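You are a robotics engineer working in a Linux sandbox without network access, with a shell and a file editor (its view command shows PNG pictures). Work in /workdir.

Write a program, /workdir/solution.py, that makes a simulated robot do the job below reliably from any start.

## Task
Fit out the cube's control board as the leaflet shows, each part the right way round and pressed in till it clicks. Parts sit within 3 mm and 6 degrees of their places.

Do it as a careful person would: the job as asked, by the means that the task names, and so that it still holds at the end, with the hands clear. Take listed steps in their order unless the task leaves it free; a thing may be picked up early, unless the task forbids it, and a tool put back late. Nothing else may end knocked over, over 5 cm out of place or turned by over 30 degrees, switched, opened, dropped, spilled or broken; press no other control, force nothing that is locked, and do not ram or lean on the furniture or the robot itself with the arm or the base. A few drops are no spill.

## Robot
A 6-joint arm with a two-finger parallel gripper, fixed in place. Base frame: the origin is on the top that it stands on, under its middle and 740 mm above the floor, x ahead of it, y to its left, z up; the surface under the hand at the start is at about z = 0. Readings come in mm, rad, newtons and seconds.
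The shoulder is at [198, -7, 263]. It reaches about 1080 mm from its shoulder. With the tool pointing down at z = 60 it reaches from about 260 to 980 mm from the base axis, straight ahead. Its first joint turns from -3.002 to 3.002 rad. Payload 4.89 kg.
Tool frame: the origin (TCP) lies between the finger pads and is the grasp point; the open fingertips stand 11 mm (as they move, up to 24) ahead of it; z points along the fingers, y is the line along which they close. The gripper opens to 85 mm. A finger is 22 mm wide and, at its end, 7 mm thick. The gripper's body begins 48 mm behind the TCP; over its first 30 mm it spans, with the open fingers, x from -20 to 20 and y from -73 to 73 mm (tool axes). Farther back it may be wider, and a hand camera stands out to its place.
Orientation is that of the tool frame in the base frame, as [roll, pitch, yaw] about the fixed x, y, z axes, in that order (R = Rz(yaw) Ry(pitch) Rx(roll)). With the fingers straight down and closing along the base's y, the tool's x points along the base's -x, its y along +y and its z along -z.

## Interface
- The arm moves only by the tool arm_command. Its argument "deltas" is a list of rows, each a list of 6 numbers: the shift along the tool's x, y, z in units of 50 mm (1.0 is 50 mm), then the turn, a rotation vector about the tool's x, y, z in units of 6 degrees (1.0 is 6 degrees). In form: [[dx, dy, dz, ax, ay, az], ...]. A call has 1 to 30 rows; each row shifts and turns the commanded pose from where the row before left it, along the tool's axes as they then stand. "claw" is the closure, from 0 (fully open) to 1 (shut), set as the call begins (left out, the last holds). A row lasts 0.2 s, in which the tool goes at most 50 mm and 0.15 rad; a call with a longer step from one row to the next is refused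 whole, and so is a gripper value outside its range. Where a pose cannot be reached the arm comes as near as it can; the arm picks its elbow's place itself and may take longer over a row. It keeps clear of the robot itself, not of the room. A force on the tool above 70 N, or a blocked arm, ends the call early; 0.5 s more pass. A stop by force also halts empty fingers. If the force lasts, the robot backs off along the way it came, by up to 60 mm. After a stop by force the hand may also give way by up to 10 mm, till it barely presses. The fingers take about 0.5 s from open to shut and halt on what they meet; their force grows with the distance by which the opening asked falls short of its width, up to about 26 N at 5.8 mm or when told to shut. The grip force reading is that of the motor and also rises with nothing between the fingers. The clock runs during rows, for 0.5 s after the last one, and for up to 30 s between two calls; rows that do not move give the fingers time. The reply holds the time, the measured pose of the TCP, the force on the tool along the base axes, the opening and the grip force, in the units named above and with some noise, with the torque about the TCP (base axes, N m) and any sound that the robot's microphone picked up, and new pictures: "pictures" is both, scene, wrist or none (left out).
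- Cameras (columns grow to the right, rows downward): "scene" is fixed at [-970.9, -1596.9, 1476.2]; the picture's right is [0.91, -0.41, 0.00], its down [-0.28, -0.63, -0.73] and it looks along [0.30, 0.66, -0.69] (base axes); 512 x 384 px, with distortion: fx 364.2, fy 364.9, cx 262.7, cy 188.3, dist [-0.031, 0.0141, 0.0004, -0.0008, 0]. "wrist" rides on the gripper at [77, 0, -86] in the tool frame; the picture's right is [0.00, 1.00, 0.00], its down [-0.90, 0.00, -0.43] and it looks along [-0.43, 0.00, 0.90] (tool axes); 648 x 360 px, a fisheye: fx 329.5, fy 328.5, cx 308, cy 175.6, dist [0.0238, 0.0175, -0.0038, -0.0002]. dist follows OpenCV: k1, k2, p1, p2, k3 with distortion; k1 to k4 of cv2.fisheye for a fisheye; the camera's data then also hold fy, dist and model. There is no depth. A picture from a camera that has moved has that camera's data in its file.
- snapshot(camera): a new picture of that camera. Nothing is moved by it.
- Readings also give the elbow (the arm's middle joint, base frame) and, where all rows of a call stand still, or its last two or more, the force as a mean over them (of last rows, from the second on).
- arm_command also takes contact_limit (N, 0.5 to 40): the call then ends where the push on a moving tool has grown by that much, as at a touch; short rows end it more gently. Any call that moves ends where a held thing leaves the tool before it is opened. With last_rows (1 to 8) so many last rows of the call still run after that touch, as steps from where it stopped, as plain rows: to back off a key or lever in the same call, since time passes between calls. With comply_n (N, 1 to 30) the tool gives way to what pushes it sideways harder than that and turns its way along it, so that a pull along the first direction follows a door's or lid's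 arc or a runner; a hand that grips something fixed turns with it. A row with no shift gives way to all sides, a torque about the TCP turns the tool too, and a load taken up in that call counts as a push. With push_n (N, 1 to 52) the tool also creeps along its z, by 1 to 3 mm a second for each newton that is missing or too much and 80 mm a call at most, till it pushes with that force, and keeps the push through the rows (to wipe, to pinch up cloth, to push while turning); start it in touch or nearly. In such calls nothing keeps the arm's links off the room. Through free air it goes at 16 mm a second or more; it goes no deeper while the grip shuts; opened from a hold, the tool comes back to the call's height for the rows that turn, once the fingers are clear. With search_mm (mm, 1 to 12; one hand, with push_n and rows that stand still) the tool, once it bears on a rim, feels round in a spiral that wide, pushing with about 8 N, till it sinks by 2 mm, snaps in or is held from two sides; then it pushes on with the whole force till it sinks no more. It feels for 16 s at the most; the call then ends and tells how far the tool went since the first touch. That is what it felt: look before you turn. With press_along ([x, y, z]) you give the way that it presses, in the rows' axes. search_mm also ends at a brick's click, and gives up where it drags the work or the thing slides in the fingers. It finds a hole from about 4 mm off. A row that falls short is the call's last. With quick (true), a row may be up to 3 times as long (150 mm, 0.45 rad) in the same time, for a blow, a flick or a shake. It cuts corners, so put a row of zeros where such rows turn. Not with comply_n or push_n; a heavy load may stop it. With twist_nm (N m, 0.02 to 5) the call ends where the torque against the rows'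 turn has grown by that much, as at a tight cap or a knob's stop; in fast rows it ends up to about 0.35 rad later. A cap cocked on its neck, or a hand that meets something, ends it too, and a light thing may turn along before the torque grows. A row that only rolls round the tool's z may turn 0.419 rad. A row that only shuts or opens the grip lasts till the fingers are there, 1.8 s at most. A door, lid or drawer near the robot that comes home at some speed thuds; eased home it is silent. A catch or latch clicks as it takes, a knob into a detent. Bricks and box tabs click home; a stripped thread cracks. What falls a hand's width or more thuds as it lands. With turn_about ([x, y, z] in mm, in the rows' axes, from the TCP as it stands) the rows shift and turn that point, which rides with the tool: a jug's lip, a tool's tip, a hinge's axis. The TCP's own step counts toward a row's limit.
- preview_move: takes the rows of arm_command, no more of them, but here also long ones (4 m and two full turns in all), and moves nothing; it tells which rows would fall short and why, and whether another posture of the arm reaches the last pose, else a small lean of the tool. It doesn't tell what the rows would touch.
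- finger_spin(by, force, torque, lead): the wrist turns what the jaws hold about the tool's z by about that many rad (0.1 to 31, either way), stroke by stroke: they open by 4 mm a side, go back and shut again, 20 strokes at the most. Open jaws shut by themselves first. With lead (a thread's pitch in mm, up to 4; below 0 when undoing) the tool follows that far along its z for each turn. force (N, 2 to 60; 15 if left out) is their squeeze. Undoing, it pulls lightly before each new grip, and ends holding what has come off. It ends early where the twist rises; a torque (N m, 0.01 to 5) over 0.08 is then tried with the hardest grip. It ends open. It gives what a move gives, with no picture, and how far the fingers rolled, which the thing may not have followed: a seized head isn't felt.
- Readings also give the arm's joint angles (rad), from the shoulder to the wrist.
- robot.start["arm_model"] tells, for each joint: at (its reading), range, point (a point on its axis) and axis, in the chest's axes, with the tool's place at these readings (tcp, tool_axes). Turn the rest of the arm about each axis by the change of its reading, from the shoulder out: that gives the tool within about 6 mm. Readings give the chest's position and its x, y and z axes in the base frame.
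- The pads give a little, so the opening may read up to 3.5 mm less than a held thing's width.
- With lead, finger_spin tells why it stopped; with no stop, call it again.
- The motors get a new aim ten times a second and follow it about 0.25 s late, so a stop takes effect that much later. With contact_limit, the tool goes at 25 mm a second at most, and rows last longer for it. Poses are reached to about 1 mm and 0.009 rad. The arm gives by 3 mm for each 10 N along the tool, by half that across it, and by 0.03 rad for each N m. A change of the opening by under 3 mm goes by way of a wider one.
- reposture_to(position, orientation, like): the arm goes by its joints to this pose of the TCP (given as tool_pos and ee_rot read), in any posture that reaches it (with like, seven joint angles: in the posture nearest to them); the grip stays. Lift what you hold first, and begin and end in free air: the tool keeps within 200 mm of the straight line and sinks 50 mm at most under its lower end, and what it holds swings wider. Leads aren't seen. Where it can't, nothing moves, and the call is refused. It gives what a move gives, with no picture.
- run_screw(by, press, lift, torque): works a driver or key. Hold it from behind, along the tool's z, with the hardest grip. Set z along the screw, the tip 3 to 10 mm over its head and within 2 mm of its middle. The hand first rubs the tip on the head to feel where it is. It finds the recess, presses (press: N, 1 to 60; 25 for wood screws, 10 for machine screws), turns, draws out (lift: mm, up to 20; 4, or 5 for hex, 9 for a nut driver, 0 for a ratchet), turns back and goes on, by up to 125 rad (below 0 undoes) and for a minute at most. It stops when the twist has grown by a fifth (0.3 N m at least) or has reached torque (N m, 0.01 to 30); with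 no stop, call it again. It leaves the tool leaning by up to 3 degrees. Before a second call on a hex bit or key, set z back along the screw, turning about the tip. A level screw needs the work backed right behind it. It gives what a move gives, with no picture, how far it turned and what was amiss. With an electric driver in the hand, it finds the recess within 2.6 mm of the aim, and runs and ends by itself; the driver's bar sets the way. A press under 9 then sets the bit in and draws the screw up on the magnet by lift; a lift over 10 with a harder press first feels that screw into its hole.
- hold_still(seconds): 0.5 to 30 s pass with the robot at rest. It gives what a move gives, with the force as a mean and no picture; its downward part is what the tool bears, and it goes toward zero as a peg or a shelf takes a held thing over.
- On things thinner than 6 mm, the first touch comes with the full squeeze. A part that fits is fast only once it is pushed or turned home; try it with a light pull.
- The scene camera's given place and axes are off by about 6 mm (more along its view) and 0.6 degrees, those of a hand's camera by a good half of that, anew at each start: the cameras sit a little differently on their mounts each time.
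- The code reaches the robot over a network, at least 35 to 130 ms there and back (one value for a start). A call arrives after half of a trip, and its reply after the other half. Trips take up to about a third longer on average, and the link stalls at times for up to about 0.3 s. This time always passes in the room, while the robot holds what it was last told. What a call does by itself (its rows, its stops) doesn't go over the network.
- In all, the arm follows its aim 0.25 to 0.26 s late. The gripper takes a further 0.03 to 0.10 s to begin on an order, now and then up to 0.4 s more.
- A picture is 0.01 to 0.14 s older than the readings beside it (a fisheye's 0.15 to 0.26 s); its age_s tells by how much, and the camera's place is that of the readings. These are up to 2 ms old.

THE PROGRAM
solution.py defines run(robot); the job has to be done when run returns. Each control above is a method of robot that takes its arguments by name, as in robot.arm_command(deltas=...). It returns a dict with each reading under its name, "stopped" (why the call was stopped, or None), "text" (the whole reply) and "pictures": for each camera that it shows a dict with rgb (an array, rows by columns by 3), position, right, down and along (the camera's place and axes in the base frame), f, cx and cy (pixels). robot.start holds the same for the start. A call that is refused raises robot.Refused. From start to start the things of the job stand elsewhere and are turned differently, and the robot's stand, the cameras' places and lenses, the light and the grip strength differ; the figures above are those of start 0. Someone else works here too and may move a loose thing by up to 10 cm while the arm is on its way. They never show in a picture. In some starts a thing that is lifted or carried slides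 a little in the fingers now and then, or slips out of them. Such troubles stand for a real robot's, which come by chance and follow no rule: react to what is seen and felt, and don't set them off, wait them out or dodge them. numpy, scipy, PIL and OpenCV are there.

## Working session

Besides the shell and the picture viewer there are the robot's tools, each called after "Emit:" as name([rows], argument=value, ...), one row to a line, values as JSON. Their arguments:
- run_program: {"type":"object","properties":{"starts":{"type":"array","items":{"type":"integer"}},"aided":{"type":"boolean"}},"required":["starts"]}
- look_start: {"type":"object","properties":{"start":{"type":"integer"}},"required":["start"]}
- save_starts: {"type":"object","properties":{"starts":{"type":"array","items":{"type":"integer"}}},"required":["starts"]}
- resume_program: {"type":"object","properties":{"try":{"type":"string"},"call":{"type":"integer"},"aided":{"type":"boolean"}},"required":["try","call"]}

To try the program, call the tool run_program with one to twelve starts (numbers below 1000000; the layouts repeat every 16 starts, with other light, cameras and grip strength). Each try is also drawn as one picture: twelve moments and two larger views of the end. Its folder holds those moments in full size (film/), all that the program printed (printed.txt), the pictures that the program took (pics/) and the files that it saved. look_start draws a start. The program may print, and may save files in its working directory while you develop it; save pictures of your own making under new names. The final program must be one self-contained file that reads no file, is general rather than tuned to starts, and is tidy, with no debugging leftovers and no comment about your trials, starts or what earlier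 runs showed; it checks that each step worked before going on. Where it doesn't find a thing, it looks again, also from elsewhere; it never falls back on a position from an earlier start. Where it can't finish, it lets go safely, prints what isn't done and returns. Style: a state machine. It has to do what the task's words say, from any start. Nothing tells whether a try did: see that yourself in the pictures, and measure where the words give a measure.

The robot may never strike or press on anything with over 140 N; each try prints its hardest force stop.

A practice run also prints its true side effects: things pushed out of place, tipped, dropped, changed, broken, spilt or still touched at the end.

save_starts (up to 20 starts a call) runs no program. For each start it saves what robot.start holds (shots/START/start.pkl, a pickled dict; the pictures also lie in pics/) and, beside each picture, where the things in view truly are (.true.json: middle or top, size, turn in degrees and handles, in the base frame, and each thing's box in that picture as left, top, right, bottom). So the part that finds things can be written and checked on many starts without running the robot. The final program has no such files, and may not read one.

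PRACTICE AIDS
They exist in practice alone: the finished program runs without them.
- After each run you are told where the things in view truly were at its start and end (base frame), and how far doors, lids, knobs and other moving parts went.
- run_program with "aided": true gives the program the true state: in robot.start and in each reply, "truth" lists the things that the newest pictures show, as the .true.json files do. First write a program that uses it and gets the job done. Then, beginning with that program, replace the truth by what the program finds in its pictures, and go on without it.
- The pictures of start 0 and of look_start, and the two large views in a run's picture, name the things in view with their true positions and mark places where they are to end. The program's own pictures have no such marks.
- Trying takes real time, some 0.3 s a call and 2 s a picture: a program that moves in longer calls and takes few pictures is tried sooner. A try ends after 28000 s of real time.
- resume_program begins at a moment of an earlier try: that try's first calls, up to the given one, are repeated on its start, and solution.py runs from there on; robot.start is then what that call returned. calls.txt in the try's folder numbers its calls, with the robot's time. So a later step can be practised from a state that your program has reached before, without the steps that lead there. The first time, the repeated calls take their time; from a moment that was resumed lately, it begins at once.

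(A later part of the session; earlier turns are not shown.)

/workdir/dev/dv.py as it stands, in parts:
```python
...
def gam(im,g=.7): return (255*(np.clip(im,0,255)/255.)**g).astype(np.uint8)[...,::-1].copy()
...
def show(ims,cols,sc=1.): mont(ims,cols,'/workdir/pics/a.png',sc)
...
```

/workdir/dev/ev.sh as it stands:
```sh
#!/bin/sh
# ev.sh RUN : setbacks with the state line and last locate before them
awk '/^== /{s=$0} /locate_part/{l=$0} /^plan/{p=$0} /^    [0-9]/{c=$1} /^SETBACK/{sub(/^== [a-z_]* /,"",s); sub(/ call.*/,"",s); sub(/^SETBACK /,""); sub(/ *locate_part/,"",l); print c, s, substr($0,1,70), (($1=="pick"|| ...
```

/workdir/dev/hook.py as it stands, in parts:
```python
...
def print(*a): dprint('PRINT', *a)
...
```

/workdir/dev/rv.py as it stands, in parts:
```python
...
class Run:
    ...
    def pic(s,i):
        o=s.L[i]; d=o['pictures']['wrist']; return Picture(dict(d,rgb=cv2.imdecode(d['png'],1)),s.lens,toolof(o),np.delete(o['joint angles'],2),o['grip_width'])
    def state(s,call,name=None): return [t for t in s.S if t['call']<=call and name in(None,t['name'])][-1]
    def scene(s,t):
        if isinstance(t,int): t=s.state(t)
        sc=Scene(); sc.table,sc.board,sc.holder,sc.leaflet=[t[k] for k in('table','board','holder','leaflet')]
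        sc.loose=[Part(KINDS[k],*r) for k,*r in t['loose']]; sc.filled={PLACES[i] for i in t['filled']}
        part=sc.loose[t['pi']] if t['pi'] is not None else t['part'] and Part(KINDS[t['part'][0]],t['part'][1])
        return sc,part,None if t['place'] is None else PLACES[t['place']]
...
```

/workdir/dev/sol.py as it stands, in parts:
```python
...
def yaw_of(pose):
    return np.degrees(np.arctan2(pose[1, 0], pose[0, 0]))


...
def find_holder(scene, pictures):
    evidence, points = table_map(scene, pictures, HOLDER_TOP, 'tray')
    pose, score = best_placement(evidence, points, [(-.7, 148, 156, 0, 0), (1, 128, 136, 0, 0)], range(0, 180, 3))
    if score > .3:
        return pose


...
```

Emit:
run_program(starts=[29,30,31,32,33,38,40,42,45,46,47,41])

```text
start 29: the program ran to its end; ended at 1099 s after 353 calls; force stops 0; side effects: none; picture: runs/029_start29/film.png
truly, at the start (base frame, mm): control board middle [521.0, -94.0, 19.0], turned -48.0 degrees; black processor module middle [476.0, 213.0, 7.0], turned -159.0 degrees; green regulator module middle [432.0, -243.0, 11.0], turned 171.0 degrees; purple gyro module middle [548.0, 178.0, 7.0], turned -84.0 degrees; blue radio module middle [379.0, 149.0, 7.0], turned 156.0 degrees; white display module middle [415.0, 269.0, 8.0], turned -49.0 degrees; red driver module middle [369.0, -198.0, 13.0], turned 136.0 degrees; red driver module middle [520.0, 284.0, 13.0], turned 63.0 degrees; red driver module middle [271.0, 200.0, 13.0], turned -171.0 degrees; yellow fuse middle [838.0, -257.0, 2.0], turned -128.0 degrees; yellow fuse middle [523.0, -292.0, 2.0], turned 40.0 degrees; yellow fuse middle [664.0, -219.0, 2.0], turned -68.0 degrees; green terminal block middle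 [619.0, -298.0, 12.0], turned -4.0 degrees; green terminal block middle [609.0, -385.0, 7.0], turned 19.0 degrees; green terminal block middle [972.0, -200.0, 7.0], turned 87.0 degrees; teal relay middle [884.0, -309.0, 13.0], turned 53.0 degrees
truly, at the end (base frame, mm): control board middle [520.0, -93.0, 19.0], turned -48.0 degrees; black processor module middle [558.0, -156.0, 24.0], turned -47.0 degrees; green regulator module middle [544.0, -101.0, 28.0], turned -48.0 degrees; purple gyro module middle [495.0, -146.0, 23.0], turned -48.0 degrees; blue radio module middle [636.0, -151.0, 24.0], turned -47.0 degrees; white display module middle [565.0, -214.0, 24.0], turned -48.0 degrees; red driver module middle [494.0, -77.0, 29.0], turned -48.0 degrees; red driver module middle [463.0, -43.0, 29.0], turned -48.0 degrees; red driver module middle [432.0, -9.0, 29.0], turned -48.0 degrees; yellow fuse middle [526.0, -47.0, 27.0], turned 132.0 degrees; yellow fuse middle [464.0, 21.0, 27.0], turned 133.0 degrees; green terminal block middle [518.0, 8.0, 29.0], turned -48.0 degrees; green terminal block middle [549.0, -26.0, 29.0], turned -47.0 degrees; orange terminal block middle [584.0, -64.0, 29.0], turned -47.0 degrees; teal relay middle [615.0, -105.0, 30.0], turned -47.0 degrees; grey knob middle [395.0, -43.0, 35.0], turned -81.0 degrees
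open [] real 1504 calls 354 t 1098.5 cpu 178

start 30: the program ran to its end; ended at 1117 s after 356 calls; force stops 0; side effects: none; picture: runs/029_start30/film.png
truly, at the start (base frame, mm): control board middle [300.0, -480.0, 19.0], turned -90.0 degrees; black processor module middle [225.0, -194.0, 7.0], turned -100.0 degrees; green regulator module middle [147.0, -504.0, 11.0], turned 7.0 degrees; purple gyro module middle [167.0, -332.0, 7.0], turned 31.0 degrees; blue radio module middle [501.0, -122.0, 7.0], turned -61.0 degrees; white display module middle [260.0, -29.0, 8.0], turned -156.0 degrees; red driver module middle [320.0, -202.0, 13.0], turned -25.0 degrees; red driver module middle [520.0, -178.0, 13.0], turned 76.0 degrees; red driver module middle [394.0, -272.0, 13.0], turned 97.0 degrees; yellow fuse middle [141.0, -413.0, 2.0], turned 149.0 degrees; yellow fuse middle [391.0, -827.0, 2.0], turned 0.0 degrees; yellow fuse middle [143.0, -666.0, 2.0], turned -135.0 degrees; green terminal block middle [376.0, -687.0, 12.0], turned 24.0 degrees; green terminal block middle [377.0, -886.0, 7.0], turned -42.0 degrees; green terminal block middle [225.0, -844.0, 7.0], turned 85.0 degrees; orange terminal block middle [466.0, -880.0, 7.0], turned 54.0 degrees
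truly, at the end (base frame, mm): control board middle [300.0, -480.0, 19.0], turned -90.0 degrees; black processor module middle [286.0, -552.0, 25.0], turned -90.0 degrees; green regulator module middle [312.0, -502.0, 28.0], turned -90.0 degrees; purple gyro module middle [246.0, -502.0, 23.0], turned -90.0 degrees; blue radio module middle [346.0, -601.0, 24.0], turned -90.0 degrees; white display module middle [252.0, -599.0, 24.0], turned -90.0 degrees; red driver module middle [292.0, -404.0, 29.0], turned -90.0 degrees; red driver module middle [292.0, -450.0, 29.0], turned -89.0 degrees; red driver module middle [292.0, -358.0, 29.0], turned -91.0 degrees; yellow fuse middle [336.0, -450.0, 27.0], turned 91.0 degrees; green terminal block middle [367.0, -450.0, 29.0], turned -90.0 degrees; green terminal block middle [367.0, -404.0, 29.0], turned -90.0 degrees; orange terminal block middle [367.0, -502.0, 29.0], turned -91.0 degrees; teal relay middle [362.0, -552.0, 29.0], turned -90.0 degrees; grey knob middle [242.0, -358.0, 35.0], turned 5.0 degrees; grey knob middle [242.0, -450.0, 35.0], turned 132.0 degrees
open [] real 1566 calls 357 t 1116.5 cpu 198

start 31: the program ran to its end; ended at 1590 s after 447 calls; force stops 0; side effects: none; picture: runs/029_start31/film.png
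truly, at the start (base frame, mm): control board middle [250.0, -430.0, 19.0], turned -90.0 degrees; black processor module middle [84.0, -240.0, 7.0], turned 158.0 degrees; green regulator module middle [175.0, -173.0, 11.0], turned -102.0 degrees; purple gyro module middle [312.0, 13.0, 7.0], turned 61.0 degrees; blue radio module middle [372.0, -218.0, 7.0], turned 15.0 degrees; white display module middle [318.0, -111.0, 8.0], turned -94.0 degrees; red driver module middle [460.0, -144.0, 13.0], turned 48.0 degrees; red driver module middle [374.0, -340.0, 13.0], turned 16.0 degrees; red driver module middle [447.0, -74.0, 13.0], turned -16.0 degrees; green terminal block middle [363.0, -659.0, 12.0], turned -147.0 degrees; orange terminal block middle [230.0, -697.0, 23.0], turned 7.0 degrees; teal relay middle [383.0, -594.0, 13.0], turned 88.0 degrees; grey knob middle [374.0, -503.0, 8.0], turned 13.0 degrees; leaflet middle [509.0, -424.0, 133.0], turned -91.0 degrees
truly, at the end (base frame, mm): control board middle [250.0, -430.0, 19.0], turned -90.0 degrees; black processor module middle [236.0, -502.0, 24.0], turned -90.0 degrees; green regulator module middle [262.0, -451.0, 28.0], turned -89.0 degrees; purple gyro module middle [196.0, -451.0, 23.0], turned -90.0 degrees; blue radio module middle [296.0, -551.0, 24.0], turned -90.0 degrees; white display module middle [202.0, -548.0, 24.0], turned -90.0 degrees; red driver module middle [242.0, -354.0, 29.0], turned -90.0 degrees; red driver module middle [242.0, -400.0, 29.0], turned -90.0 degrees; red driver module middle [242.0, -308.0, 29.0], turned -90.0 degrees; yellow fuse middle [286.0, -400.0, 27.0], turned 92.0 degrees; green terminal block middle [317.0, -354.0, 29.0], turned -90.0 degrees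; green terminal block middle [317.0, -400.0, 29.0], turned -90.0 degrees; orange terminal block middle [317.0, -452.0, 29.0], turned -89.0 degrees; teal relay middle [312.0, -502.0, 29.0], turned -90.0 degrees; grey knob middle [192.0, -353.0, 35.0], turned 142.0 degrees; grey knob middle [192.0, -307.0, 35.0], turned -174.0 degrees
open [] real 2192 calls 448 t 1590.2 cpu 354

start 32: the program ran to its end; ended at 1083 s after 349 calls; force stops 0; side effects: none; picture: runs/029_start32/film.png
truly, at the start (base frame, mm): control board middle [300.0, -480.0, 19.0], turned -90.0 degrees; black processor module middle [224.0, -192.0, 7.0], turned 36.0 degrees; green regulator module middle [34.0, -428.0, 11.0], turned 64.0 degrees; purple gyro module middle [378.0, -272.0, 7.0], turned 97.0 degrees; blue radio module middle [328.0, -128.0, 7.0], turned -108.0 degrees; white display module middle [426.0, -91.0, 8.0], turned 124.0 degrees; red driver module middle [392.0, -195.0, 13.0], turned -21.0 degrees; red driver module middle [147.0, -234.0, 13.0], turned -48.0 degrees; red driver module middle [284.0, -265.0, 13.0], turned -58.0 degrees; yellow fuse middle [376.0, -700.0, 2.0], turned 127.0 degrees; yellow fuse middle [427.0, -414.0, 2.0], turned -37.0 degrees; yellow fuse middle [197.0, -713.0, 12.0], turned 106.0 degrees; green terminal block middle [80.0, -764.0, 12.0], turned 114.0 degrees; green terminal block middle [159.0, -713.0, 12.0], turned 11.0 degrees; green terminal block middle [444.0, -923.0, 7.0], turned -48.0 degrees; orange terminal block middle [184.0, -451.0, 7.0], turned 129.0 degrees
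truly, at the end (base frame, mm): control board middle [299.0, -480.0, 19.0], turned -90.0 degrees; black processor module middle [286.0, -552.0, 24.0], turned -89.0 degrees; green regulator module middle [312.0, -502.0, 28.0], turned -90.0 degrees; purple gyro module middle [245.0, -502.0, 23.0], turned -89.0 degrees; blue radio module middle [346.0, -600.0, 24.0], turned -90.0 degrees; white display module middle [252.0, -599.0, 24.0], turned -90.0 degrees; red driver module middle [291.0, -404.0, 29.0], turned -90.0 degrees; red driver module middle [291.0, -450.0, 29.0], turned -90.0 degrees; red driver module middle [291.0, -358.0, 29.0], turned -89.0 degrees; yellow fuse middle [335.0, -450.0, 27.0], turned 90.0 degrees; green terminal block middle [366.0, -403.0, 29.0], turned -90.0 degrees; green terminal block middle [366.0, -449.0, 29.0], turned -90.0 degrees; orange terminal block middle [366.0, -501.0, 29.0], turned -90.0 degrees; teal relay middle [362.0, -551.0, 30.0], turned -89.0 degrees; grey knob middle [241.0, -358.0, 35.0], turned -15.0 degrees; grey knob middle [241.0, -450.0, 35.0], turned -104.0 degrees
open [] real 1536 calls 350 t 1083.2 cpu 191

start 33: the program ran to its end; ended at 305 s after 30 calls; force stops 0; side effects: none; picture: runs/029_start33/film.png
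truly, at the start (base frame, mm): control board middle [300.0, 420.0, 19.0], turned -90.0 degrees; black processor module middle [372.0, 769.0, 7.0], turned -88.0 degrees; green regulator module middle [253.0, 832.0, 11.0], turned -173.0 degrees; blue radio module middle [350.0, 857.0, 7.0], turned 6.0 degrees; white display module middle [513.0, 742.0, 8.0], turned 102.0 degrees; red driver module middle [309.0, 617.0, 13.0], turned 3.0 degrees; red driver module middle [393.0, 638.0, 13.0], turned -12.0 degrees; red driver module middle [306.0, 705.0, 13.0], turned 76.0 degrees; yellow fuse middle [118.0, 488.0, 2.0], turned 24.0 degrees; yellow fuse middle [159.0, 351.0, 2.0], turned 55.0 degrees; yellow fuse middle [252.0, 156.0, 16.0], turned 114.0 degrees; green terminal block middle [486.0, 42.0, 12.0], turned -7.0 degrees; green terminal block middle [103.0, 280.0, 12.0], turned 156.0 degrees; green terminal block middle [388.0, 140.0, 7.0], turned -79.0 degrees; orange terminal block middle [507.0, 134.0, 7.0], turned 123.0 degrees; teal relay middle [425.0, 14.0, 13.0], turned 44.0 degrees
truly, at the end (base frame, mm): control board middle [300.0, 420.0, 19.0], turned -90.0 degrees; black processor module middle [372.0, 769.0, 7.0], turned -88.0 degrees; green regulator module middle [253.0, 832.0, 11.0], turned -173.0 degrees; purple gyro module middle [565.0, 687.0, 7.0], turned 106.0 degrees; blue radio module middle [350.0, 857.0, 7.0], turned 6.0 degrees; white display module middle [513.0, 742.0, 8.0], turned 102.0 degrees; red driver module middle [309.0, 617.0, 13.0], turned 3.0 degrees; red driver module middle [393.0, 638.0, 13.0], turned -12.0 degrees; red driver module middle [306.0, 705.0, 13.0], turned 76.0 degrees; yellow fuse middle [118.0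, 488.0, 2.0], turned 24.0 degrees; yellow fuse middle [159.0, 351.0, 2.0], turned 55.0 degrees; yellow fuse middle [252.0, 156.0, 16.0], turned 114.0 degrees; green terminal block middle [486.0, 42.0, 12.0], turned -7.0 degrees; green terminal block middle [103.0, 280.0, 12.0], turned 156.0 degrees; green terminal block middle [388.0, 140.0, 7.0], turned -79.0 degrees; orange terminal block middle [507.0, 134.0, 7.0], turned 123.0 degrees
                                            ^^^^^^^^^^^^^^^^^^^^^^^^^^^^^^^
KeyboardInterrupt: time

open [0, 1, 2, 3, 4, 5, 6, 7, 8, 9, 10, 11, 12, 13, 14, 15, 16, 17, 18] real 2369 calls 31 t 305.3 cpu 1306

start 38: the program ran to its end; ended at 1151 s after 358 calls; force stops 0; side effects: none; picture: runs/029_start38/film.png
truly, at the start (base frame, mm): control board middle [300.0, -430.0, 19.0], turned -90.0 degrees; black processor module middle [317.0, -6.0, 7.0], turned -32.0 degrees; green regulator module middle [359.0, -118.0, 11.0], turned 127.0 degrees; purple gyro module middle [228.0, -178.0, 7.0], turned -115.0 degrees; blue radio module middle [487.0, -5.0, 7.0], turned 154.0 degrees; white display module middle [392.0, -33.0, 8.0], turned -15.0 degrees; red driver module middle [424.0, -129.0, 13.0], turned -80.0 degrees; red driver module middle [340.0, -202.0, 13.0], turned -46.0 degrees; red driver module middle [401.0, -197.0, 13.0], turned -128.0 degrees; yellow fuse middle [112.0, -375.0, 2.0], turned -98.0 degrees; yellow fuse middle [114.0, -536.0, 2.0], turned -43.0 degrees; yellow fuse middle [45.0, -593.0, 2.0], turned -111.0 degrees; green terminal block middle [411.0, -628.0, 12.0], turned 70.0 degrees; green terminal block middle [190.0, -529.0, 7.0], turned 43.0 degrees; green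 terminal block middle [350.0, -685.0, 7.0], turned -58.0 degrees; orange terminal block middle [379.0, -730.0, 7.0], turned -177.0 degrees
truly, at the end (base frame, mm): control board middle [300.0, -429.0, 19.0], turned -90.0 degrees; black processor module middle [286.0, -501.0, 24.0], turned -90.0 degrees; green regulator module middle [312.0, -451.0, 28.0], turned -89.0 degrees; purple gyro module middle [246.0, -452.0, 23.0], turned -90.0 degrees; blue radio module middle [346.0, -550.0, 24.0], turned -90.0 degrees; white display module middle [252.0, -549.0, 24.0], turned -90.0 degrees; red driver module middle [291.0, -307.0, 29.0], turned -90.0 degrees; red driver module middle [292.0, -399.0, 29.0], turned -90.0 degrees; red driver module middle [291.0, -353.0, 29.0], turned -90.0 degrees; yellow fuse middle [335.0, -399.0, 27.0], turned 93.0 degrees; green terminal block middle [366.0, -353.0, 29.0], turned -90.0 degrees; green terminal block middle [367.0, -399.0, 29.0], turned -90.0 degrees; orange terminal block middle [367.0, -451.0, 29.0], turned -90.0 degrees; teal relay middle [362.0, -501.0, 29.0], turned -90.0 degrees; grey knob middle [242.0, -400.0, 35.0], turned 124.0 degrees; grey knob middle [241.0, -308.0, 35.0], turned 104.0 degrees
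open [] real 1648 calls 359 t 1151.2 cpu 219

start 40: the program ran to its end; ended at 1296 s after 352 calls; force stops 0; side effects: none; picture: runs/029_start40/film.png
truly, at the start (base frame, mm): control board middle [398.0, -177.0, 19.0], turned 107.0 degrees; black processor module middle [796.0, -95.0, 7.0], turned -96.0 degrees; green regulator module middle [648.0, -277.0, 11.0], turned -119.0 degrees; purple gyro module middle [615.0, -370.0, 7.0], turned 142.0 degrees; blue radio module middle [688.0, -532.0, 7.0], turned 129.0 degrees; white display module middle [721.0, -334.0, 8.0], turned 28.0 degrees; red driver module middle [689.0, -415.0, 13.0], turned -89.0 degrees; red driver module middle [559.0, -391.0, 13.0], turned -75.0 degrees; red driver module middle [796.0, -358.0, 13.0], turned -65.0 degrees; yellow fuse middle [195.0, -81.0, 2.0], turned 115.0 degrees; yellow fuse middle [167.0, -530.0, 2.0], turned -140.0 degrees; yellow fuse middle [226.0, -257.0, 2.0], turned -112.0 degrees; green terminal block middle [201.0, -396.0, 12.0], turned -89.0 degrees; green terminal block middle [181.0, -373.0, 7.0], turned -20.0 degrees; green terminal block middle [77.0, -379.0, 7.0], turned 109.0 degrees; orange terminal block middle [101.0, -420.0, 7.0], turned -85.0 degrees
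truly, at the end (base frame, mm): control board middle [438.0, -229.0, 19.0], turned 106.0 degrees; black processor module middle [431.0, -156.0, 25.0], turned 106.0 degrees; green regulator module middle [420.0, -211.0, 28.0], turned 106.0 degrees; purple gyro module middle [483.0, -192.0, 23.0], turned 106.0 degrees; blue radio module middle [359.0, -126.0, 24.0], turned 106.0 degrees; white display module middle [450.0, -101.0, 24.0], turned 106.0 degrees; red driver module middle [454.0, -255.0, 29.0], turned 106.0 degrees; red driver module middle [480.0, -343.0, 29.0], turned 106.0 degrees; red driver module middle [467.0, -299.0, 29.0], turned 106.0 degrees; yellow fuse middle [424.0, -312.0, 27.0], turned 109.0 degrees; yellow fuse middle [411.0, -268.0, 27.0], turned 105.0 degrees; yellow fuse middle [437.0, -356.0, 27.0], turned 104.0 degrees; green terminal block middle [395.0, -320.0, 29.0], turned 107.0 degrees; green terminal block middle [408.0, -365.0, 29.0], turned 106.0 degrees; green terminal block middle [382.0, -276.0, 29.0], turned 106.0 degrees; orange terminal block middle [367.0, -226.0, 29.0], turned 106.0 degrees
open [] real 2153 calls 353 t 1296.4 cpu 439

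start 42: the program ran to its end; ended at 1118 s after 350 calls; force stops 0; side effects: none; picture: runs/029_start42/film.png
truly, at the start (base frame, mm): control board middle [330.0, -394.0, 19.0], turned -88.0 degrees; black processor module middle [231.0, -152.0, 7.0], turned -86.0 degrees; green regulator module middle [384.0, -164.0, 11.0], turned -124.0 degrees; purple gyro module middle [327.0, -187.0, 7.0], turned -3.0 degrees; blue radio module middle [430.0, 69.0, 7.0], turned -60.0 degrees; white display module middle [399.0, -94.0, 8.0], turned 118.0 degrees; red driver module middle [368.0, 3.0, 13.0], turned -165.0 degrees; red driver module middle [339.0, 63.0, 13.0], turned 8.0 degrees; red driver module middle [94.0, -407.0, 13.0], turned 42.0 degrees; yellow fuse middle [172.0, -522.0, 2.0], turned 42.0 degrees; yellow fuse middle [395.0, -584.0, 2.0], turned -55.0 degrees; green terminal block middle [73.0, -684.0, 12.0], turned -52.0 degrees; green terminal block middle [94.0, -741.0, 7.0], turned 52.0 degrees; green terminal block middle [182.0, -611.0, 7.0], turned 74.0 degrees; orange terminal block middle [478.0, -699.0, 7.0], turned 179.0 degrees; teal relay middle [294.0, -803.0, 13.0], turned 59.0 degrees
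truly, at the end (base frame, mm): control board middle [330.0, -394.0, 19.0], turned -88.0 degrees; black processor module middle [319.0, -466.0, 24.0], turned -88.0 degrees; green regulator module middle [343.0, -415.0, 28.0], turned -88.0 degrees; purple gyro module middle [277.0, -418.0, 23.0], turned -88.0 degrees; blue radio module middle [381.0, -513.0, 24.0], turned -88.0 degrees; white display module middle [286.0, -515.0, 24.0], turned -88.0 degrees; red driver module middle [319.0, -318.0, 29.0], turned -88.0 degrees; red driver module middle [318.0, -272.0, 29.0], turned -88.0 degrees; red driver module middle [321.0, -364.0, 29.0], turned -88.0 degrees; yellow fuse middle [365.0, -363.0, 27.0], turned 93.0 degrees; yellow fuse middle [363.0, -316.0, 27.0], turned 93.0 degrees; yellow fuse middle [362.0, -271.0, 27.0], turned 91.0 degrees; green terminal block middle [396.0, -361.0, 29.0], turned -88.0 degrees; green terminal block middle [394.0, -315.0, 29.0], turned -88.0 degrees; green terminal block middle [393.0, -269.0, 29.0], turned -88.0 degrees; orange terminal block middle [398.0, -413.0, 29.0], turned -88.0 degrees
open [] real 1632 calls 351 t 1117.8 cpu 219

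start 45: the program ran to its end; ended at 1079 s after 348 calls; force stops 0; side effects: none; picture: runs/029_start45/film.png
truly, at the start (base frame, mm): control board middle [521.0, -94.0, 19.0], turned -48.0 degrees; black processor module middle [476.0, 213.0, 7.0], turned -159.0 degrees; green regulator module middle [432.0, -243.0, 11.0], turned 171.0 degrees; purple gyro module middle [548.0, 178.0, 7.0], turned -84.0 degrees; blue radio module middle [379.0, 148.0, 7.0], turned 156.0 degrees; white display module middle [415.0, 269.0, 8.0], turned -49.0 degrees; red driver module middle [369.0, -198.0, 13.0], turned 136.0 degrees; red driver module middle [520.0, 284.0, 13.0], turned 63.0 degrees; red driver module middle [271.0, 200.0, 13.0], turned -171.0 degrees; yellow fuse middle [838.0, -257.0, 2.0], turned -128.0 degrees; yellow fuse middle [523.0, -292.0, 2.0], turned 40.0 degrees; yellow fuse middle [664.0, -219.0, 2.0], turned -68.0 degrees; green terminal block middle [619.0, -298.0, 12.0], turned -4.0 degrees; green terminal block middle [609.0, -385.0, 7.0], turned 19.0 degrees; orange terminal block middle [890.0, -221.0, 7.0], turned -41.0 degrees; teal relay middle [884.0, -309.0, 13.0], turned 53.0 degrees
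truly, at the end (base frame, mm): control board middle [520.0, -94.0, 19.0], turned -48.0 degrees; black processor module middle [558.0, -156.0, 24.0], turned -48.0 degrees; green regulator module middle [544.0, -102.0, 28.0], turned -48.0 degrees; purple gyro module middle [495.0, -147.0, 23.0], turned -49.0 degrees; blue radio module middle [636.0, -152.0, 24.0], turned -48.0 degrees; white display module middle [565.0, -214.0, 24.0], turned -47.0 degrees; red driver module middle [432.0, -9.0, 29.0], turned -49.0 degrees; red driver module middle [494.0, -77.0, 29.0], turned -48.0 degrees; red driver module middle [463.0, -43.0, 29.0], turned -48.0 degrees; yellow fuse middle [464.0, 20.0, 27.0], turned 131.0 degrees; yellow fuse middle [526.0, -48.0, 27.0], turned 132.0 degrees; green terminal block middle [518.0, 7.0, 29.0], turned -48.0 degrees; green terminal block middle [549.0, -27.0, 29.0], turned -48.0 degrees; orange terminal block middle [584.0, -65.0, 29.0], turned -47.0 degrees; teal relay middle [614.0, -105.0, 29.0], turned -48.0 degrees; grey knob middle [395.0, -43.0, 35.0], turned -78.0 degrees
open [] real 1413 calls 349 t 1079.1 cpu 157

start 46: the program ran to its end; ended at 1758 s after 508 calls; force stops 0; side effects: none; picture: runs/029_start46/film.png
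truly, at the start (base frame, mm): control board middle [300.0, -480.0, 19.0], turned -90.0 degrees; black processor module middle [225.0, -194.0, 7.0], turned -100.0 degrees; green regulator module middle [147.0, -504.0, 11.0], turned 7.0 degrees; purple gyro module middle [167.0, -332.0, 7.0], turned 31.0 degrees; blue radio module middle [501.0, -122.0, 7.0], turned -61.0 degrees; white display module middle [260.0, -29.0, 8.0], turned -156.0 degrees; red driver module middle [320.0, -202.0, 13.0], turned -25.0 degrees; red driver module middle [520.0, -178.0, 13.0], turned 76.0 degrees; red driver module middle [394.0, -272.0, 13.0], turned 97.0 degrees; yellow fuse middle [141.0, -413.0, 2.0], turned 149.0 degrees; yellow fuse middle [391.0, -827.0, 2.0], turned 0.0 degrees; yellow fuse middle [143.0, -666.0, 2.0], turned -135.0 degrees; green terminal block middle [376.0, -687.0, 12.0], turned 24.0 degrees; green terminal block middle [377.0, -886.0, 7.0], turned -42.0 degrees; green terminal block middle [225.0, -844.0, 7.0], turned 85.0 degrees; orange terminal block middle [466.0, -880.0, 7.0], turned 54.0 degrees
truly, at the end (base frame, mm): control board middle [300.0, -480.0, 19.0], turned -90.0 degrees; black processor module middle [286.0, -552.0, 24.0], turned -90.0 degrees; green regulator module middle [312.0, -502.0, 28.0], turned -91.0 degrees; purple gyro module middle [246.0, -502.0, 23.0], turned -90.0 degrees; blue radio module middle [345.0, -601.0, 24.0], turned -90.0 degrees; white display module middle [252.0, -599.0, 24.0], turned -90.0 degrees; red driver module middle [292.0, -358.0, 29.0], turned -90.0 degrees; red driver module middle [292.0, -450.0, 29.0], turned -90.0 degrees; red driver module middle [292.0, -404.0, 29.0], turned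 -90.0 degrees; yellow fuse middle [336.0, -404.0, 27.0], turned 88.0 degrees; yellow fuse middle [336.0, -358.0, 27.0], turned 91.0 degrees; yellow fuse middle [336.0, -450.0, 27.0], turned 91.0 degrees; green terminal block middle [367.0, -358.0, 29.0], turned -90.0 degrees; green terminal block middle [367.0, -404.0, 29.0], turned -90.0 degrees; green terminal block middle [367.0, -450.0, 29.0], turned -90.0 degrees; orange terminal block middle [367.0, -502.0, 29.0], turned -91.0 degrees
open [] real 2458 calls 509 t 1757.9 cpu 420

start 47: the program ran to its end; ended at 1481 s after 432 calls; force stops 0; side effects: none; picture: runs/029_start47/film.png
truly, at the start (base frame, mm): control board middle [250.0, -430.0, 19.0], turned -90.0 degrees; black processor module middle [84.0, -240.0, 7.0], turned 158.0 degrees; green regulator module middle [175.0, -173.0, 11.0], turned -102.0 degrees; purple gyro module middle [312.0, 13.0, 7.0], turned 61.0 degrees; blue radio module middle [372.0, -218.0, 7.0], turned 15.0 degrees; white display module middle [318.0, -111.0, 8.0], turned -94.0 degrees; red driver module middle [460.0, -144.0, 13.0], turned 48.0 degrees; red driver module middle [374.0, -340.0, 13.0], turned 16.0 degrees; red driver module middle [447.0, -74.0, 13.0], turned -16.0 degrees; yellow fuse middle [84.0, -454.0, 2.0], turned 90.0 degrees; yellow fuse middle [457.0, -694.0, 2.0], turned 171.0 degrees; yellow fuse middle [101.0, -592.0, 2.0], turned 159.0 degrees; green terminal block middle [363.0, -659.0, 12.0], turned -147.0 degrees; green terminal block middle [475.0, -744.0, 7.0], turned 146.0 degrees; green terminal block middle [30.0, -474.0, 7.0], turned 141.0 degrees; orange terminal block middle [230.0, -697.0, 23.0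], turned 7.0 degrees
truly, at the end (base frame, mm): control board middle [250.0, -429.0, 19.0], turned -90.0 degrees; black processor module middle [236.0, -501.0, 24.0], turned -90.0 degrees; green regulator module middle [263.0, -452.0, 28.0], turned -90.0 degrees; purple gyro module middle [197.0, -451.0, 23.0], turned -90.0 degrees; blue radio module middle [296.0, -551.0, 24.0], turned -90.0 degrees; white display module middle [202.0, -548.0, 24.0], turned -90.0 degrees; red driver module middle [242.0, -353.0, 29.0], turned -90.0 degrees; red driver module middle [243.0, -307.0, 29.0], turned -90.0 degrees; red driver module middle [242.0, -399.0, 29.0], turned -91.0 degrees; yellow fuse middle [286.0, -400.0, 27.0], turned 88.0 degrees; green terminal block middle [317.0, -354.0, 29.0], turned -90.0 degrees; green terminal block middle [317.0, -400.0, 29.0], turned -90.0 degrees; orange terminal block middle [317.0, -452.0, 29.0], turned -90.0 degrees; teal relay middle [312.0, -502.0, 30.0], turned -90.0 degrees; grey knob middle [192.0, -399.0, 35.0], turned 141.0 degrees; grey knob middle [193.0, -307.0, 35.0], turned -67.0 degrees
open [] real 2002 calls 433 t 1480.8 cpu 297

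start 41: the program ran to its end; ended at 1103 s after 371 calls; force stops 0; side effects: none; picture: runs/029_start41/film.png
truly, at the start (base frame, mm): control board middle [478.0, -42.0, 19.0], turned -41.0 degrees; black processor module middle [201.0, -23.0, 7.0], turned -117.0 degrees; green regulator module middle [333.0, -153.0, 11.0], turned -153.0 degrees; purple gyro module middle [307.0, 119.0, 7.0], turned -91.0 degrees; blue radio module middle [303.0, 326.0, 7.0], turned 79.0 degrees; white display module middle [253.0, -92.0, 8.0], turned -33.0 degrees; red driver module middle [176.0, 156.0, 13.0], turned 148.0 degrees; red driver module middle [312.0, 243.0, 13.0], turned 89.0 degrees; red driver module middle [221.0, 237.0, 13.0], turned -48.0 degrees; yellow fuse middle [713.0, -191.0, 2.0], turned 162.0 degrees; yellow fuse middle [842.0, -238.0, 2.0], turned 96.0 degrees; yellow fuse middle [629.0, -223.0, 12.0], turned 148.0 degrees; green terminal block middle [648.0, -134.0, 12.0], turned -164.0 degrees; green terminal block middle [525.0, -340.0, 12.0], turned -53.0 degrees; green terminal block middle [706.0, -105.0, 7.0], turned 39.0 degrees; orange terminal block middle [594.0, -170.0, 7.0], turned -101.0 degrees
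truly, at the end (base frame, mm): control board middle [477.0, -42.0, 19.0], turned -41.0 degrees; black processor module middle [522.0, -100.0, 24.0], turned -41.0 degrees; green regulator module middle [501.0, -48.0, 28.0], turned -41.0 degrees; purple gyro module middle [458.0, -97.0, 23.0], turned -41.0 degrees; blue radio module middle [598.0, -87.0, 24.0], turned -41.0 degrees; white display module middle [535.0, -157.0, 24.0], turned -41.0 degrees; red driver module middle [415.0, 2.0, 29.0], turned -42.0 degrees; red driver module middle [380.0, 33.0, 29.0], turned -41.0 degrees; red driver module middle [449.0, -28.0, 29.0], turned -41.0 degrees; yellow fuse middle [478.0, 5.0, 27.0], turned 137.0 degrees; yellow fuse middle [409.0, 65.0, 27.0], turned -41.0 degrees; green terminal block middle [499.0, 28.0, 29.0], turned -42.0 degrees; orange terminal block middle [538.0, -6.0, 29.0], turned -41.0 degrees; teal relay middle [572.0, -43.0, 30.0], turned -42.0 degrees; grey knob middle [416.0, -66.0, 35.0], turned 9.0 degrees; grey knob middle [382.0, -35.0, 35.0], turned 150.0 degrees
open [] real 1537 calls 372 t 1103.4 cpu 187
```

```bash
cd /workdir; cat > dev/sum.sh <<'EOF'
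#!/bin/sh
# sum.sh RUNINDEX : clicks and setbacks of each try
for d in /workdir/runs/$1_start*; do r=${d##*/}; echo "## ${r#*start} snaps $(grep -o snap $d/dev.txt | wc -l) pops $(grep -o ' pop' $d/dev.txt | wc -l) nudges $(grep -c plan_nudge $d/dev.txt) search $(grep -c '== search' $d/dev.txt) setdown $(grep -c '== set_down' $d/dev.txt) inspect $(grep -c '== inspect' $d/dev.txt)"; sh /workdir/dev/ev.sh $r | sed 's/stopped in row [0-9]*: the held thing left.*/DROP/; s/[\x27(),]//g' | cut -c1-130 | head -${2:-12}; done
EOF
sh dev/sum.sh 029; grep -v '^PRINT' runs/029_start33/dev.txt | head -40 | cut -c1-130
```

```text
## 29 snaps 19 pops 0 nudges 0 search 0 setdown 5 inspect 1
187 10 fuse release the fuse does not stand in its socket 
## 30 snaps 19 pops 0 nudges 0 search 2 setdown 5 inspect 1
147 9 fuse release the fuse does not stand in its socket 
292 15 orange block set_down DROP
315 16 knob carry DROP
## 31 snaps 19 pops 0 nudges 0 search 3 setdown 8 inspect 1
57 2 regulator look the regulator is not where it was seen  [128.6 -160.0 10.3] 33.0 tilt 132 q -0.89 1
268 13 green block look the arm fell short of a pose  [363.1 -658.6 12.0] -146.5 tilt 0 q 0.67 2
## 32 snaps 19 pops 0 nudges 2 search 0 setdown 3 inspect 1
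## 33 snaps 0 pops 0 nudges 0 search 119 setdown 0 inspect 0
14 None calibrate there is no free way 
20 0 processor search there is no free way 
20 0 processor search there is no free way 
20 0 processor search there is no free way 
20 0 processor search there is no free way 
20 0 processor search there is no free way 
20 0 processor search there is no free way 
20 0 processor search there is no free way 
20 0 processor search there is no free way 
20 0 processor search there is no free way 
20 0 processor search there is no free way 
20 0 processor search there is no free way 
## 38 snaps 19 pops 0 nudges 0 search 1 setdown 5 inspect 1
107 6 driver carry DROP
## 40 snaps 19 pops 0 nudges 0 search 1 setdown 2 inspect 1
19 0 processor carry DROP
286 14 relay release the relay does not stand in its socket 
## 41 snaps 19 pops 0 nudges 0 search 0 setdown 6 inspect 1
136 7 driver look the driver is not where it was seen  [229.3 210.0 16.2] -15.8 tilt 111 q -0.99 1
## 42 snaps 19 pops 0 nudges 0 search 3 setdown 3 inspect 1
136 8 fuse look the fuse is not where it was seen  [166.4 -513.0 10.5] 78.4 tilt 180 q -0.92 1
338 18 knob release the knob does not stand in its socket 
## 45 snaps 19 pops 0 nudges 0 search 0 setdown 5 inspect 1
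## 46 snaps 19 pops 0 nudges 13 search 2 setdown 7 inspect 1
125 8 fuse carry DROP
183 8 fuse look the fuse is not where it was seen  [244.6 -402.4 27.1] 4.6 tilt 180 q -0.44 1
## 47 snaps 19 pops 0 nudges 0 search 0 setdown 9 inspect 1
    0 0.0 0  [348.6, 282.7, 282.0] [-0.4, 0.3, -0.1] w 85.3 PIC   
== orient None call 0 cpu 0
== survey None call 0 cpu 1
    1 8.0 29  [216.6, 611.9, 325.0] [-0.16, 0.05, -0.27] w 85.3 PIC   
== survey None call 1 cpu 3
    2 15.5 28  [327.5, 358.2, 324.4] [0.4, 0.3, 0.1] w 85.3    
    3 21.9 29  [432.2, 115.5, 323.8] [-0.1, -0.22, -0.21] w 85.3 PIC   
== survey None call 3 cpu 4
    4 29.5 28  [345.6, 380.0, 334.0] [-0.6, -0.2, 0.3] w 85.3    
    5 35.6 28  [256.3, 642.1, 344.0] [0.7, 0.8, -0.6] w 85.3    
    6 37.0 4  [250.9, 660.8, 344.5] [0.02, 0.2, -0.15] w 85.3 PIC   
== survey None call 6 cpu 5
    7 41.9 15  [512.7, 562.3, 323.0] [0.67, -0.05, -0.35] w 85.3 PIC   
== calibrate None call 7 cpu 8
    8 49.9 28  [349.6, 507.5, 122.0] [0.0, 0.1, 0.0] w 85.3    
    9 51.8 7  [322.0, 497.1, 87.7] [0.3, 0.1, -0.35] w 85.3 PIC   
    10 55.5 15  [306.4, 419.0, 125.7] [-0.15, -0.21, -0.01] w 85.3 PIC   
    11 62.0 28  [284.9, 520.1, 127.7] [-0.6, 0.4, 0.3] w 85.3    
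    12 63.1 3  [284.2, 525.3, 125.9] [0.13, 0.06, -0.17] w 85.3 PIC   
    13 68.9 25  [299.3, 384.6, 89.2] [0.18, 0.21, 0.0] w 85.3 PIC   
    14 87.1 23  [282.5, 525.4, 127.3] [0.0, -0.6, 0.5] w 85.3    
SETBACK calibrate there is no free way
== recover None call 14 cpu 34
== choose None call 14 cpu 34
== search (0, 'processor') call 14 cpu 34
    15 105.9 28  [181.9, 392.8, 309.1] [0.1, -0.1, 0.6] w 85.3    
    16 109.2 14  [149.0, 320.7, 358.8] [0.0, 0.05, 0.01] w 85.3 PIC   
== choose (0, 'processor') call 16 cpu 37
== search (0, 'processor') call 16 cpu 37
    17 118.3 28  [2.6, 793.6, 243.6] [-0.5, -0.2, 0.3] w 85.3    
    18 119.5 3  [-0.6, 812.3, 241.7] [0.14, 0.39, -0.1] w 85.3 PIC   
== choose (0, 'processor') call 18 cpu 38
== search (0, 'processor') call 18 cpu 38
    19 138.5 28  [140.0, 336.1, 354.8] [-0.4, 0.8, -0.8] w 85.3    
    20 139.2 1  [149.3, 319.6, 359.4] [0.1, 0.1, 0.1] w 85.3    
SETBACK search there is no free way
== recover (0, 'processor') call 20 cpu 61
== choose (0, 'processor') call 20 cpu 61
== search (0, 'processor') call 20 cpu 61
SETBACK search there is no free way
```

```bash
cd /workdir/dev; python - <<'EOF'
from rv import *
for r in ('029_start33','028_start17'):
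    R=Run(r)
    for t in R.S[:9]:
        if t['name'] in('calibrate','recover','choose'): print(r,t['name'],t['call'],[(k,None if t[k] is None else (t[k][:3,3].round(1).tolist(),round(yaw_of(t[k]),1))) for k in('table','board','leaflet','holder')],t['lens'].round(1))
R=Run('029_start33'); t=R.state(14,'recover'); sc,_,_=R.scene(t)
P=[R.pic(i) for i in (1,3,6,7)]
h=find_holder(sc,P); print(h)
ims=[gam(cv2.imdecode(R.L[0]['pictures']['scene']['png'],1))]
ims[0]=cv2.resize(ims[0],(480,360)); ims[0]=np.pad(ims[0],((0,0),(0,168),(0,0)))
show(ims+[gam(p.data['rgb']) for p in P]+[gam(R.pic(18).data['rgb'])],3,.75)
EOF
```

```text
029_start33 calibrate 7 [('table', ([270.0, 420.0, 0.0], np.float64(-90.0))), ('board', ([296.2, 422.1, 0.0], np.float64(-90.0))), ('leaflet', ([-112.0, 338.0, 0.0], np.float64(-90.0))), ('holder', None)] [0. 0. 0. 0. 0. 0. 0. 0. 0. 0.]
029_start33 recover 14 [('table', ([270.0, 420.0, 0.0], np.float64(-90.0))), ('board', ([299.8, 420.3, 0.0], np.float64(-89.8))), ('leaflet', ([-112.0, 329.0, 0.0], np.float64(-90.0))), ('holder', None)] [-0.8  2.  -8.7  0.  -0.1 -1.1 -0.  -0.  -0.   0. ]
029_start33 choose 14 [('table', ([270.0, 420.0, 0.0], np.float64(-90.0))), ('board', ([299.8, 420.3, 0.0], np.float64(-89.8))), ('leaflet', ([-112.0, 329.0, 0.0], np.float64(-90.0))), ('holder', None)] [-0.8  2.  -8.7  0.  -0.1 -1.1 -0.  -0.  -0.   0. ]
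028_start17 calibrate 8 [('table', ([230.0, 420.0, 0.0], np.float64(-90.0))), ('board', ([302.1, 421.9, 0.0], np.float64(-90.0))), ('leaflet', ([463.0, 422.0, 0.0], np.float64(-89.0))), ('holder', None)] [0. 0. 0. 0. 0. 0. 0. 0. 0. 0.]
028_start17 choose 13 [('table', ([230.0, 420.0, 0.0], np.float64(-90.0))), ('board', ([299.9, 419.9, 0.0], np.float64(-90.0))), ('leaflet', ([466.0, 422.0, 0.0], np.float64(-90.0))), ('holder', ([286.1, 117.0, 0.0], np.float64(-91.5)))] [ 2.   2.   2.9  0.  -0.1  0.1  0.  -0.1 -0.   0. ]
[[   0.   -1.    0.  215.]
 [   1.    0.    0. -100.]
 [   0.    0.    1.    0.]
 [   0.    0.    0.    1.]]
```

View /workdir/pics/a.png

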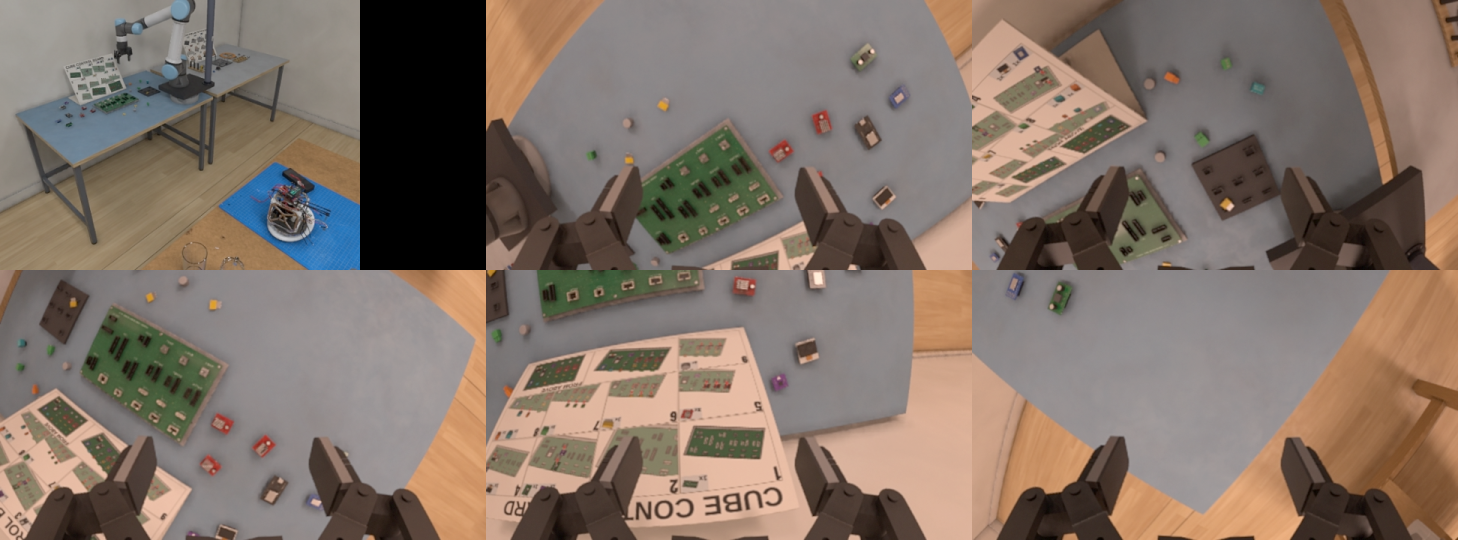

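```bash
cd /workdir; cat src/25_colours.py; sed -n 1,75p src/40_camera.py
```

```text
# ------------------------------------------------------------------------------------- colours

TABLE_COLOUR, GREENNESS = np.array([110., 138., 158.]), np.array([-.5, 1, -.5], F32)
PAINTS = {  # the colour in full light, the share of it that is left in deep shade, and the most white that glare adds
    'table': ((132, 164, 187), .32, 35), 'tray': ((85, 85, 86), .18, 25), 'black': ((30, 30, 30), 0, 65),
    'charcoal': ((40, 40, 40), 0, 200), 'grey': ((170, 171, 173), .26, 40), 'steel': ((330, 332, 335), .12, 50),
    'fins': ((120, 72, 70), .4, 250), 'white': ((275, 274, 268), .28, 80), 'green': ((16, 78, 30), .35, 170),
    'lime': ((42, 130, 56), .3, 120), 'teal': ((32, 124, 140), .3, 110), 'blue': ((30, 60, 136), .3, 160),
    'purple': ((88, 42, 135), .3, 170), 'red': ((135, 16, 12), .3, 170), 'orange': ((225, 112, 34), .26, 110),
    'yellow': ((215, 172, 25), .3, 120),
}
SHADE_AXES = (np.arange(-1.3, 1.5, .025), np.arange(-1.8, 1.1, .025), np.arange(3, 6.1, .1))


def shade_of(colours):
    """Red against green, blue against green and brightness, all as logarithms."""
    red, green, blue = np.moveaxis(np.log(colours + 20), -1, 0)
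    return red - green, blue - green, np.log(colours.mean(-1) + 20)


def shade_index(colours):
    return tuple(np.clip((value - axis[0]) / (axis[1] - axis[0]) + .5, 0, len(axis) - 1).astype(int)
                 for value, axis in zip(shade_of(colours), SHADE_AXES))


@functools.lru_cache(maxsize=None)
def likeness_table(paint):
    """How like this paint each shade is, from 0 to 1."""
    colour, least_light, most_glare = PAINTS[paint]
    table = np.zeros([len(axis) for axis in SHADE_AXES], F32)
    casts = [(1, 1, 1)] + [(1.06, 1, .9)] * (paint != 'table')
    for light, glare, cast in itertools.product(np.linspace(0, 1, 14) ** 1.5, np.linspace(0, 1, 12) ** 1.7, casts):
        shade = shade_of((np.multiply(colour, least_light + light * (1 - least_light)) + glare * most_glare) * cast)
        hue_play = .055 + .1 * np.hypot(*shade[:2]) * (paint != 'table') + .06 * max(0, 4.8 - shade[2])
        a, b, c = (np.exp(-.5 * abs((axis - value) / play) ** 3 / 1.5).astype(F32)
                   for axis, value, play in zip(SHADE_AXES, shade, (hue_play, hue_play, .15)))
        np.maximum(table, F32(min(1, .7 + 1.5 * light, 1.25 - .7 * glare)) * a[:, None, None] * b[:, None] * c, out=table)
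    return table


def likeness(colours, paint):
    return likeness_table(paint)[shade_index(colours)]


# ------------------------------------------------------------------------------------ pictures

def local_mean(image, weights, reach, fallback=1e-3):
    """For each pixel, the weighted mean of the image within about reach pixels of it."""
    size, shrink = image.shape[1::-1], min(2 / reach, 1)
    sums = cv2.resize(np.dstack([image * weights[..., None], weights]), None, None, shrink, shrink, cv2.INTER_AREA)
    sums = blur(sums, reach * shrink) + F32(fallback) * sums.mean((0, 1))
    return cv2.resize(sums[..., :3] / sums[..., 3:], size)


class Picture:
    """A wrist picture. lens holds the corrections of the camera's mount and optics, shared by all."""

    def __init__(self, data, lens, tool, joints, opening):
        self.data, self.lens, self.tool, self.joints, self.opening = data, lens, tool, joints, opening

    def camera(self, lens=None):
        lens = self.lens if lens is None else lens
        return self.tool @ CAMERA @ twisted(lens[:3], lens[3:6] / 100)

    @property
    def eye(self):
        return self.camera()[:3, 3]

    def project(self, points, lens=None):
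        lens, data = self.lens if lens is None else lens, self.data
        seen = apply(inverse(self.camera(lens)), points)
        off_axis = np.maximum(length(seen[..., :2]), 1e-9)
        angle = np.minimum(np.arctan2(off_axis, seen[..., 2]), 1.7)
        spread = angle * (np.polyval([*data['dist'][::-1], 1], angle ** 2) + lens[9] / 100 * angle ** 2)
        focal = np.array([data['f'], data['fy']]) + lens[6]
        return seen[..., :2] * (spread / off_axis)[..., None] * focal + (data['cx'] + lens[7], data['cy'] + lens[8])

    def sample(self, points):
        """The colours at a grid of points, and where these aren't hidden by the robot."""
        pixels = self.project(points).astype(F32)
        colours = cv2.remap(self.colours, pixels, None, cv2.INTER_CUBIC, borderMode=cv2.BORDER_REPLICATE)
        return np.maximum(colours, 0), cv2.remap(self.unhidden, pixels, None, cv2.INTER_NEAREST).astype(F32)

    def shows(self, points):
        pixels = self.project(points).astype(F32).reshape(1, -1, 2)
        return cv2.remap(self.unhidden, pixels, None, cv2.INTER_NEAREST).reshape(np.shape(points)[:-1]) > 0

    def unhidden(self):
        mask = np.ones(self.data['rgb'].shape[:2], np.uint8)
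        bodies = [(self.tool, solid) for solid in finger_solids(self.opening)] + [(np.eye(4), solid) for solid in STAND.solids[:2]]
        for pose, solid in bodies:
            outline = self.project(apply(pose, surface_points(solid, max(np.subtract(solid.high, solid.low)) / 4)))
            cv2.fillConvexPoly(mask, cv2.convexHull(outline.round().astype(np.int32)), 0)
        centres = np.vstack([link_centres(self.joints), MAST_CENTRES])
        radii = np.r_[LINK_RADII, np.full(len(MAST_CENTRES), MAST_RADIUS + 8)]
        sizes = self.data['f'] * 1.1 * np.arcsin(np.minimum(radii / length(centres - self.eye), 1))
        ahead = apply(inverse(self.camera()), centres)[:, 2] > 0
        for pixel, size in zip(self.project(centres[ahead]).astype(int), sizes[ahead]):
            cv2.circle(mask, pixel.tolist(), int(size), 0, -1)
        return cv2.erode(mask, np.ones((3, 3) if self.lens.any() else (15, 15)), borderValue=0)

    def colours(self):
        """The picture with its colour cast and its wide shadows evened out, so that the table has its usual colour."""
        pixels = self.data['rgb'].astype(F32)
        red, green, blue = np.moveaxis(np.log(blur(pixels, 1) + 1), -1, 0)
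        table = (abs(blue - red - .4) < .28) & (abs(green - red - .62 * (blue - red)) < .09) & (pixels[..., 1] > 25)
        if table.mean() < .02:
            return pixels
        pixels *= TABLE_COLOUR / np.median(pixels[table], axis=0)
        light = local_mean(pixels, likeness(pixels, 'table') * table, 25, .05)[..., 1:2] / F32(TABLE_COLOUR[1])
        return pixels / np.clip(light, .4, 1.4) ** .8

    def usual_green(self):
        """For each pixel, how green the board is round it."""
```

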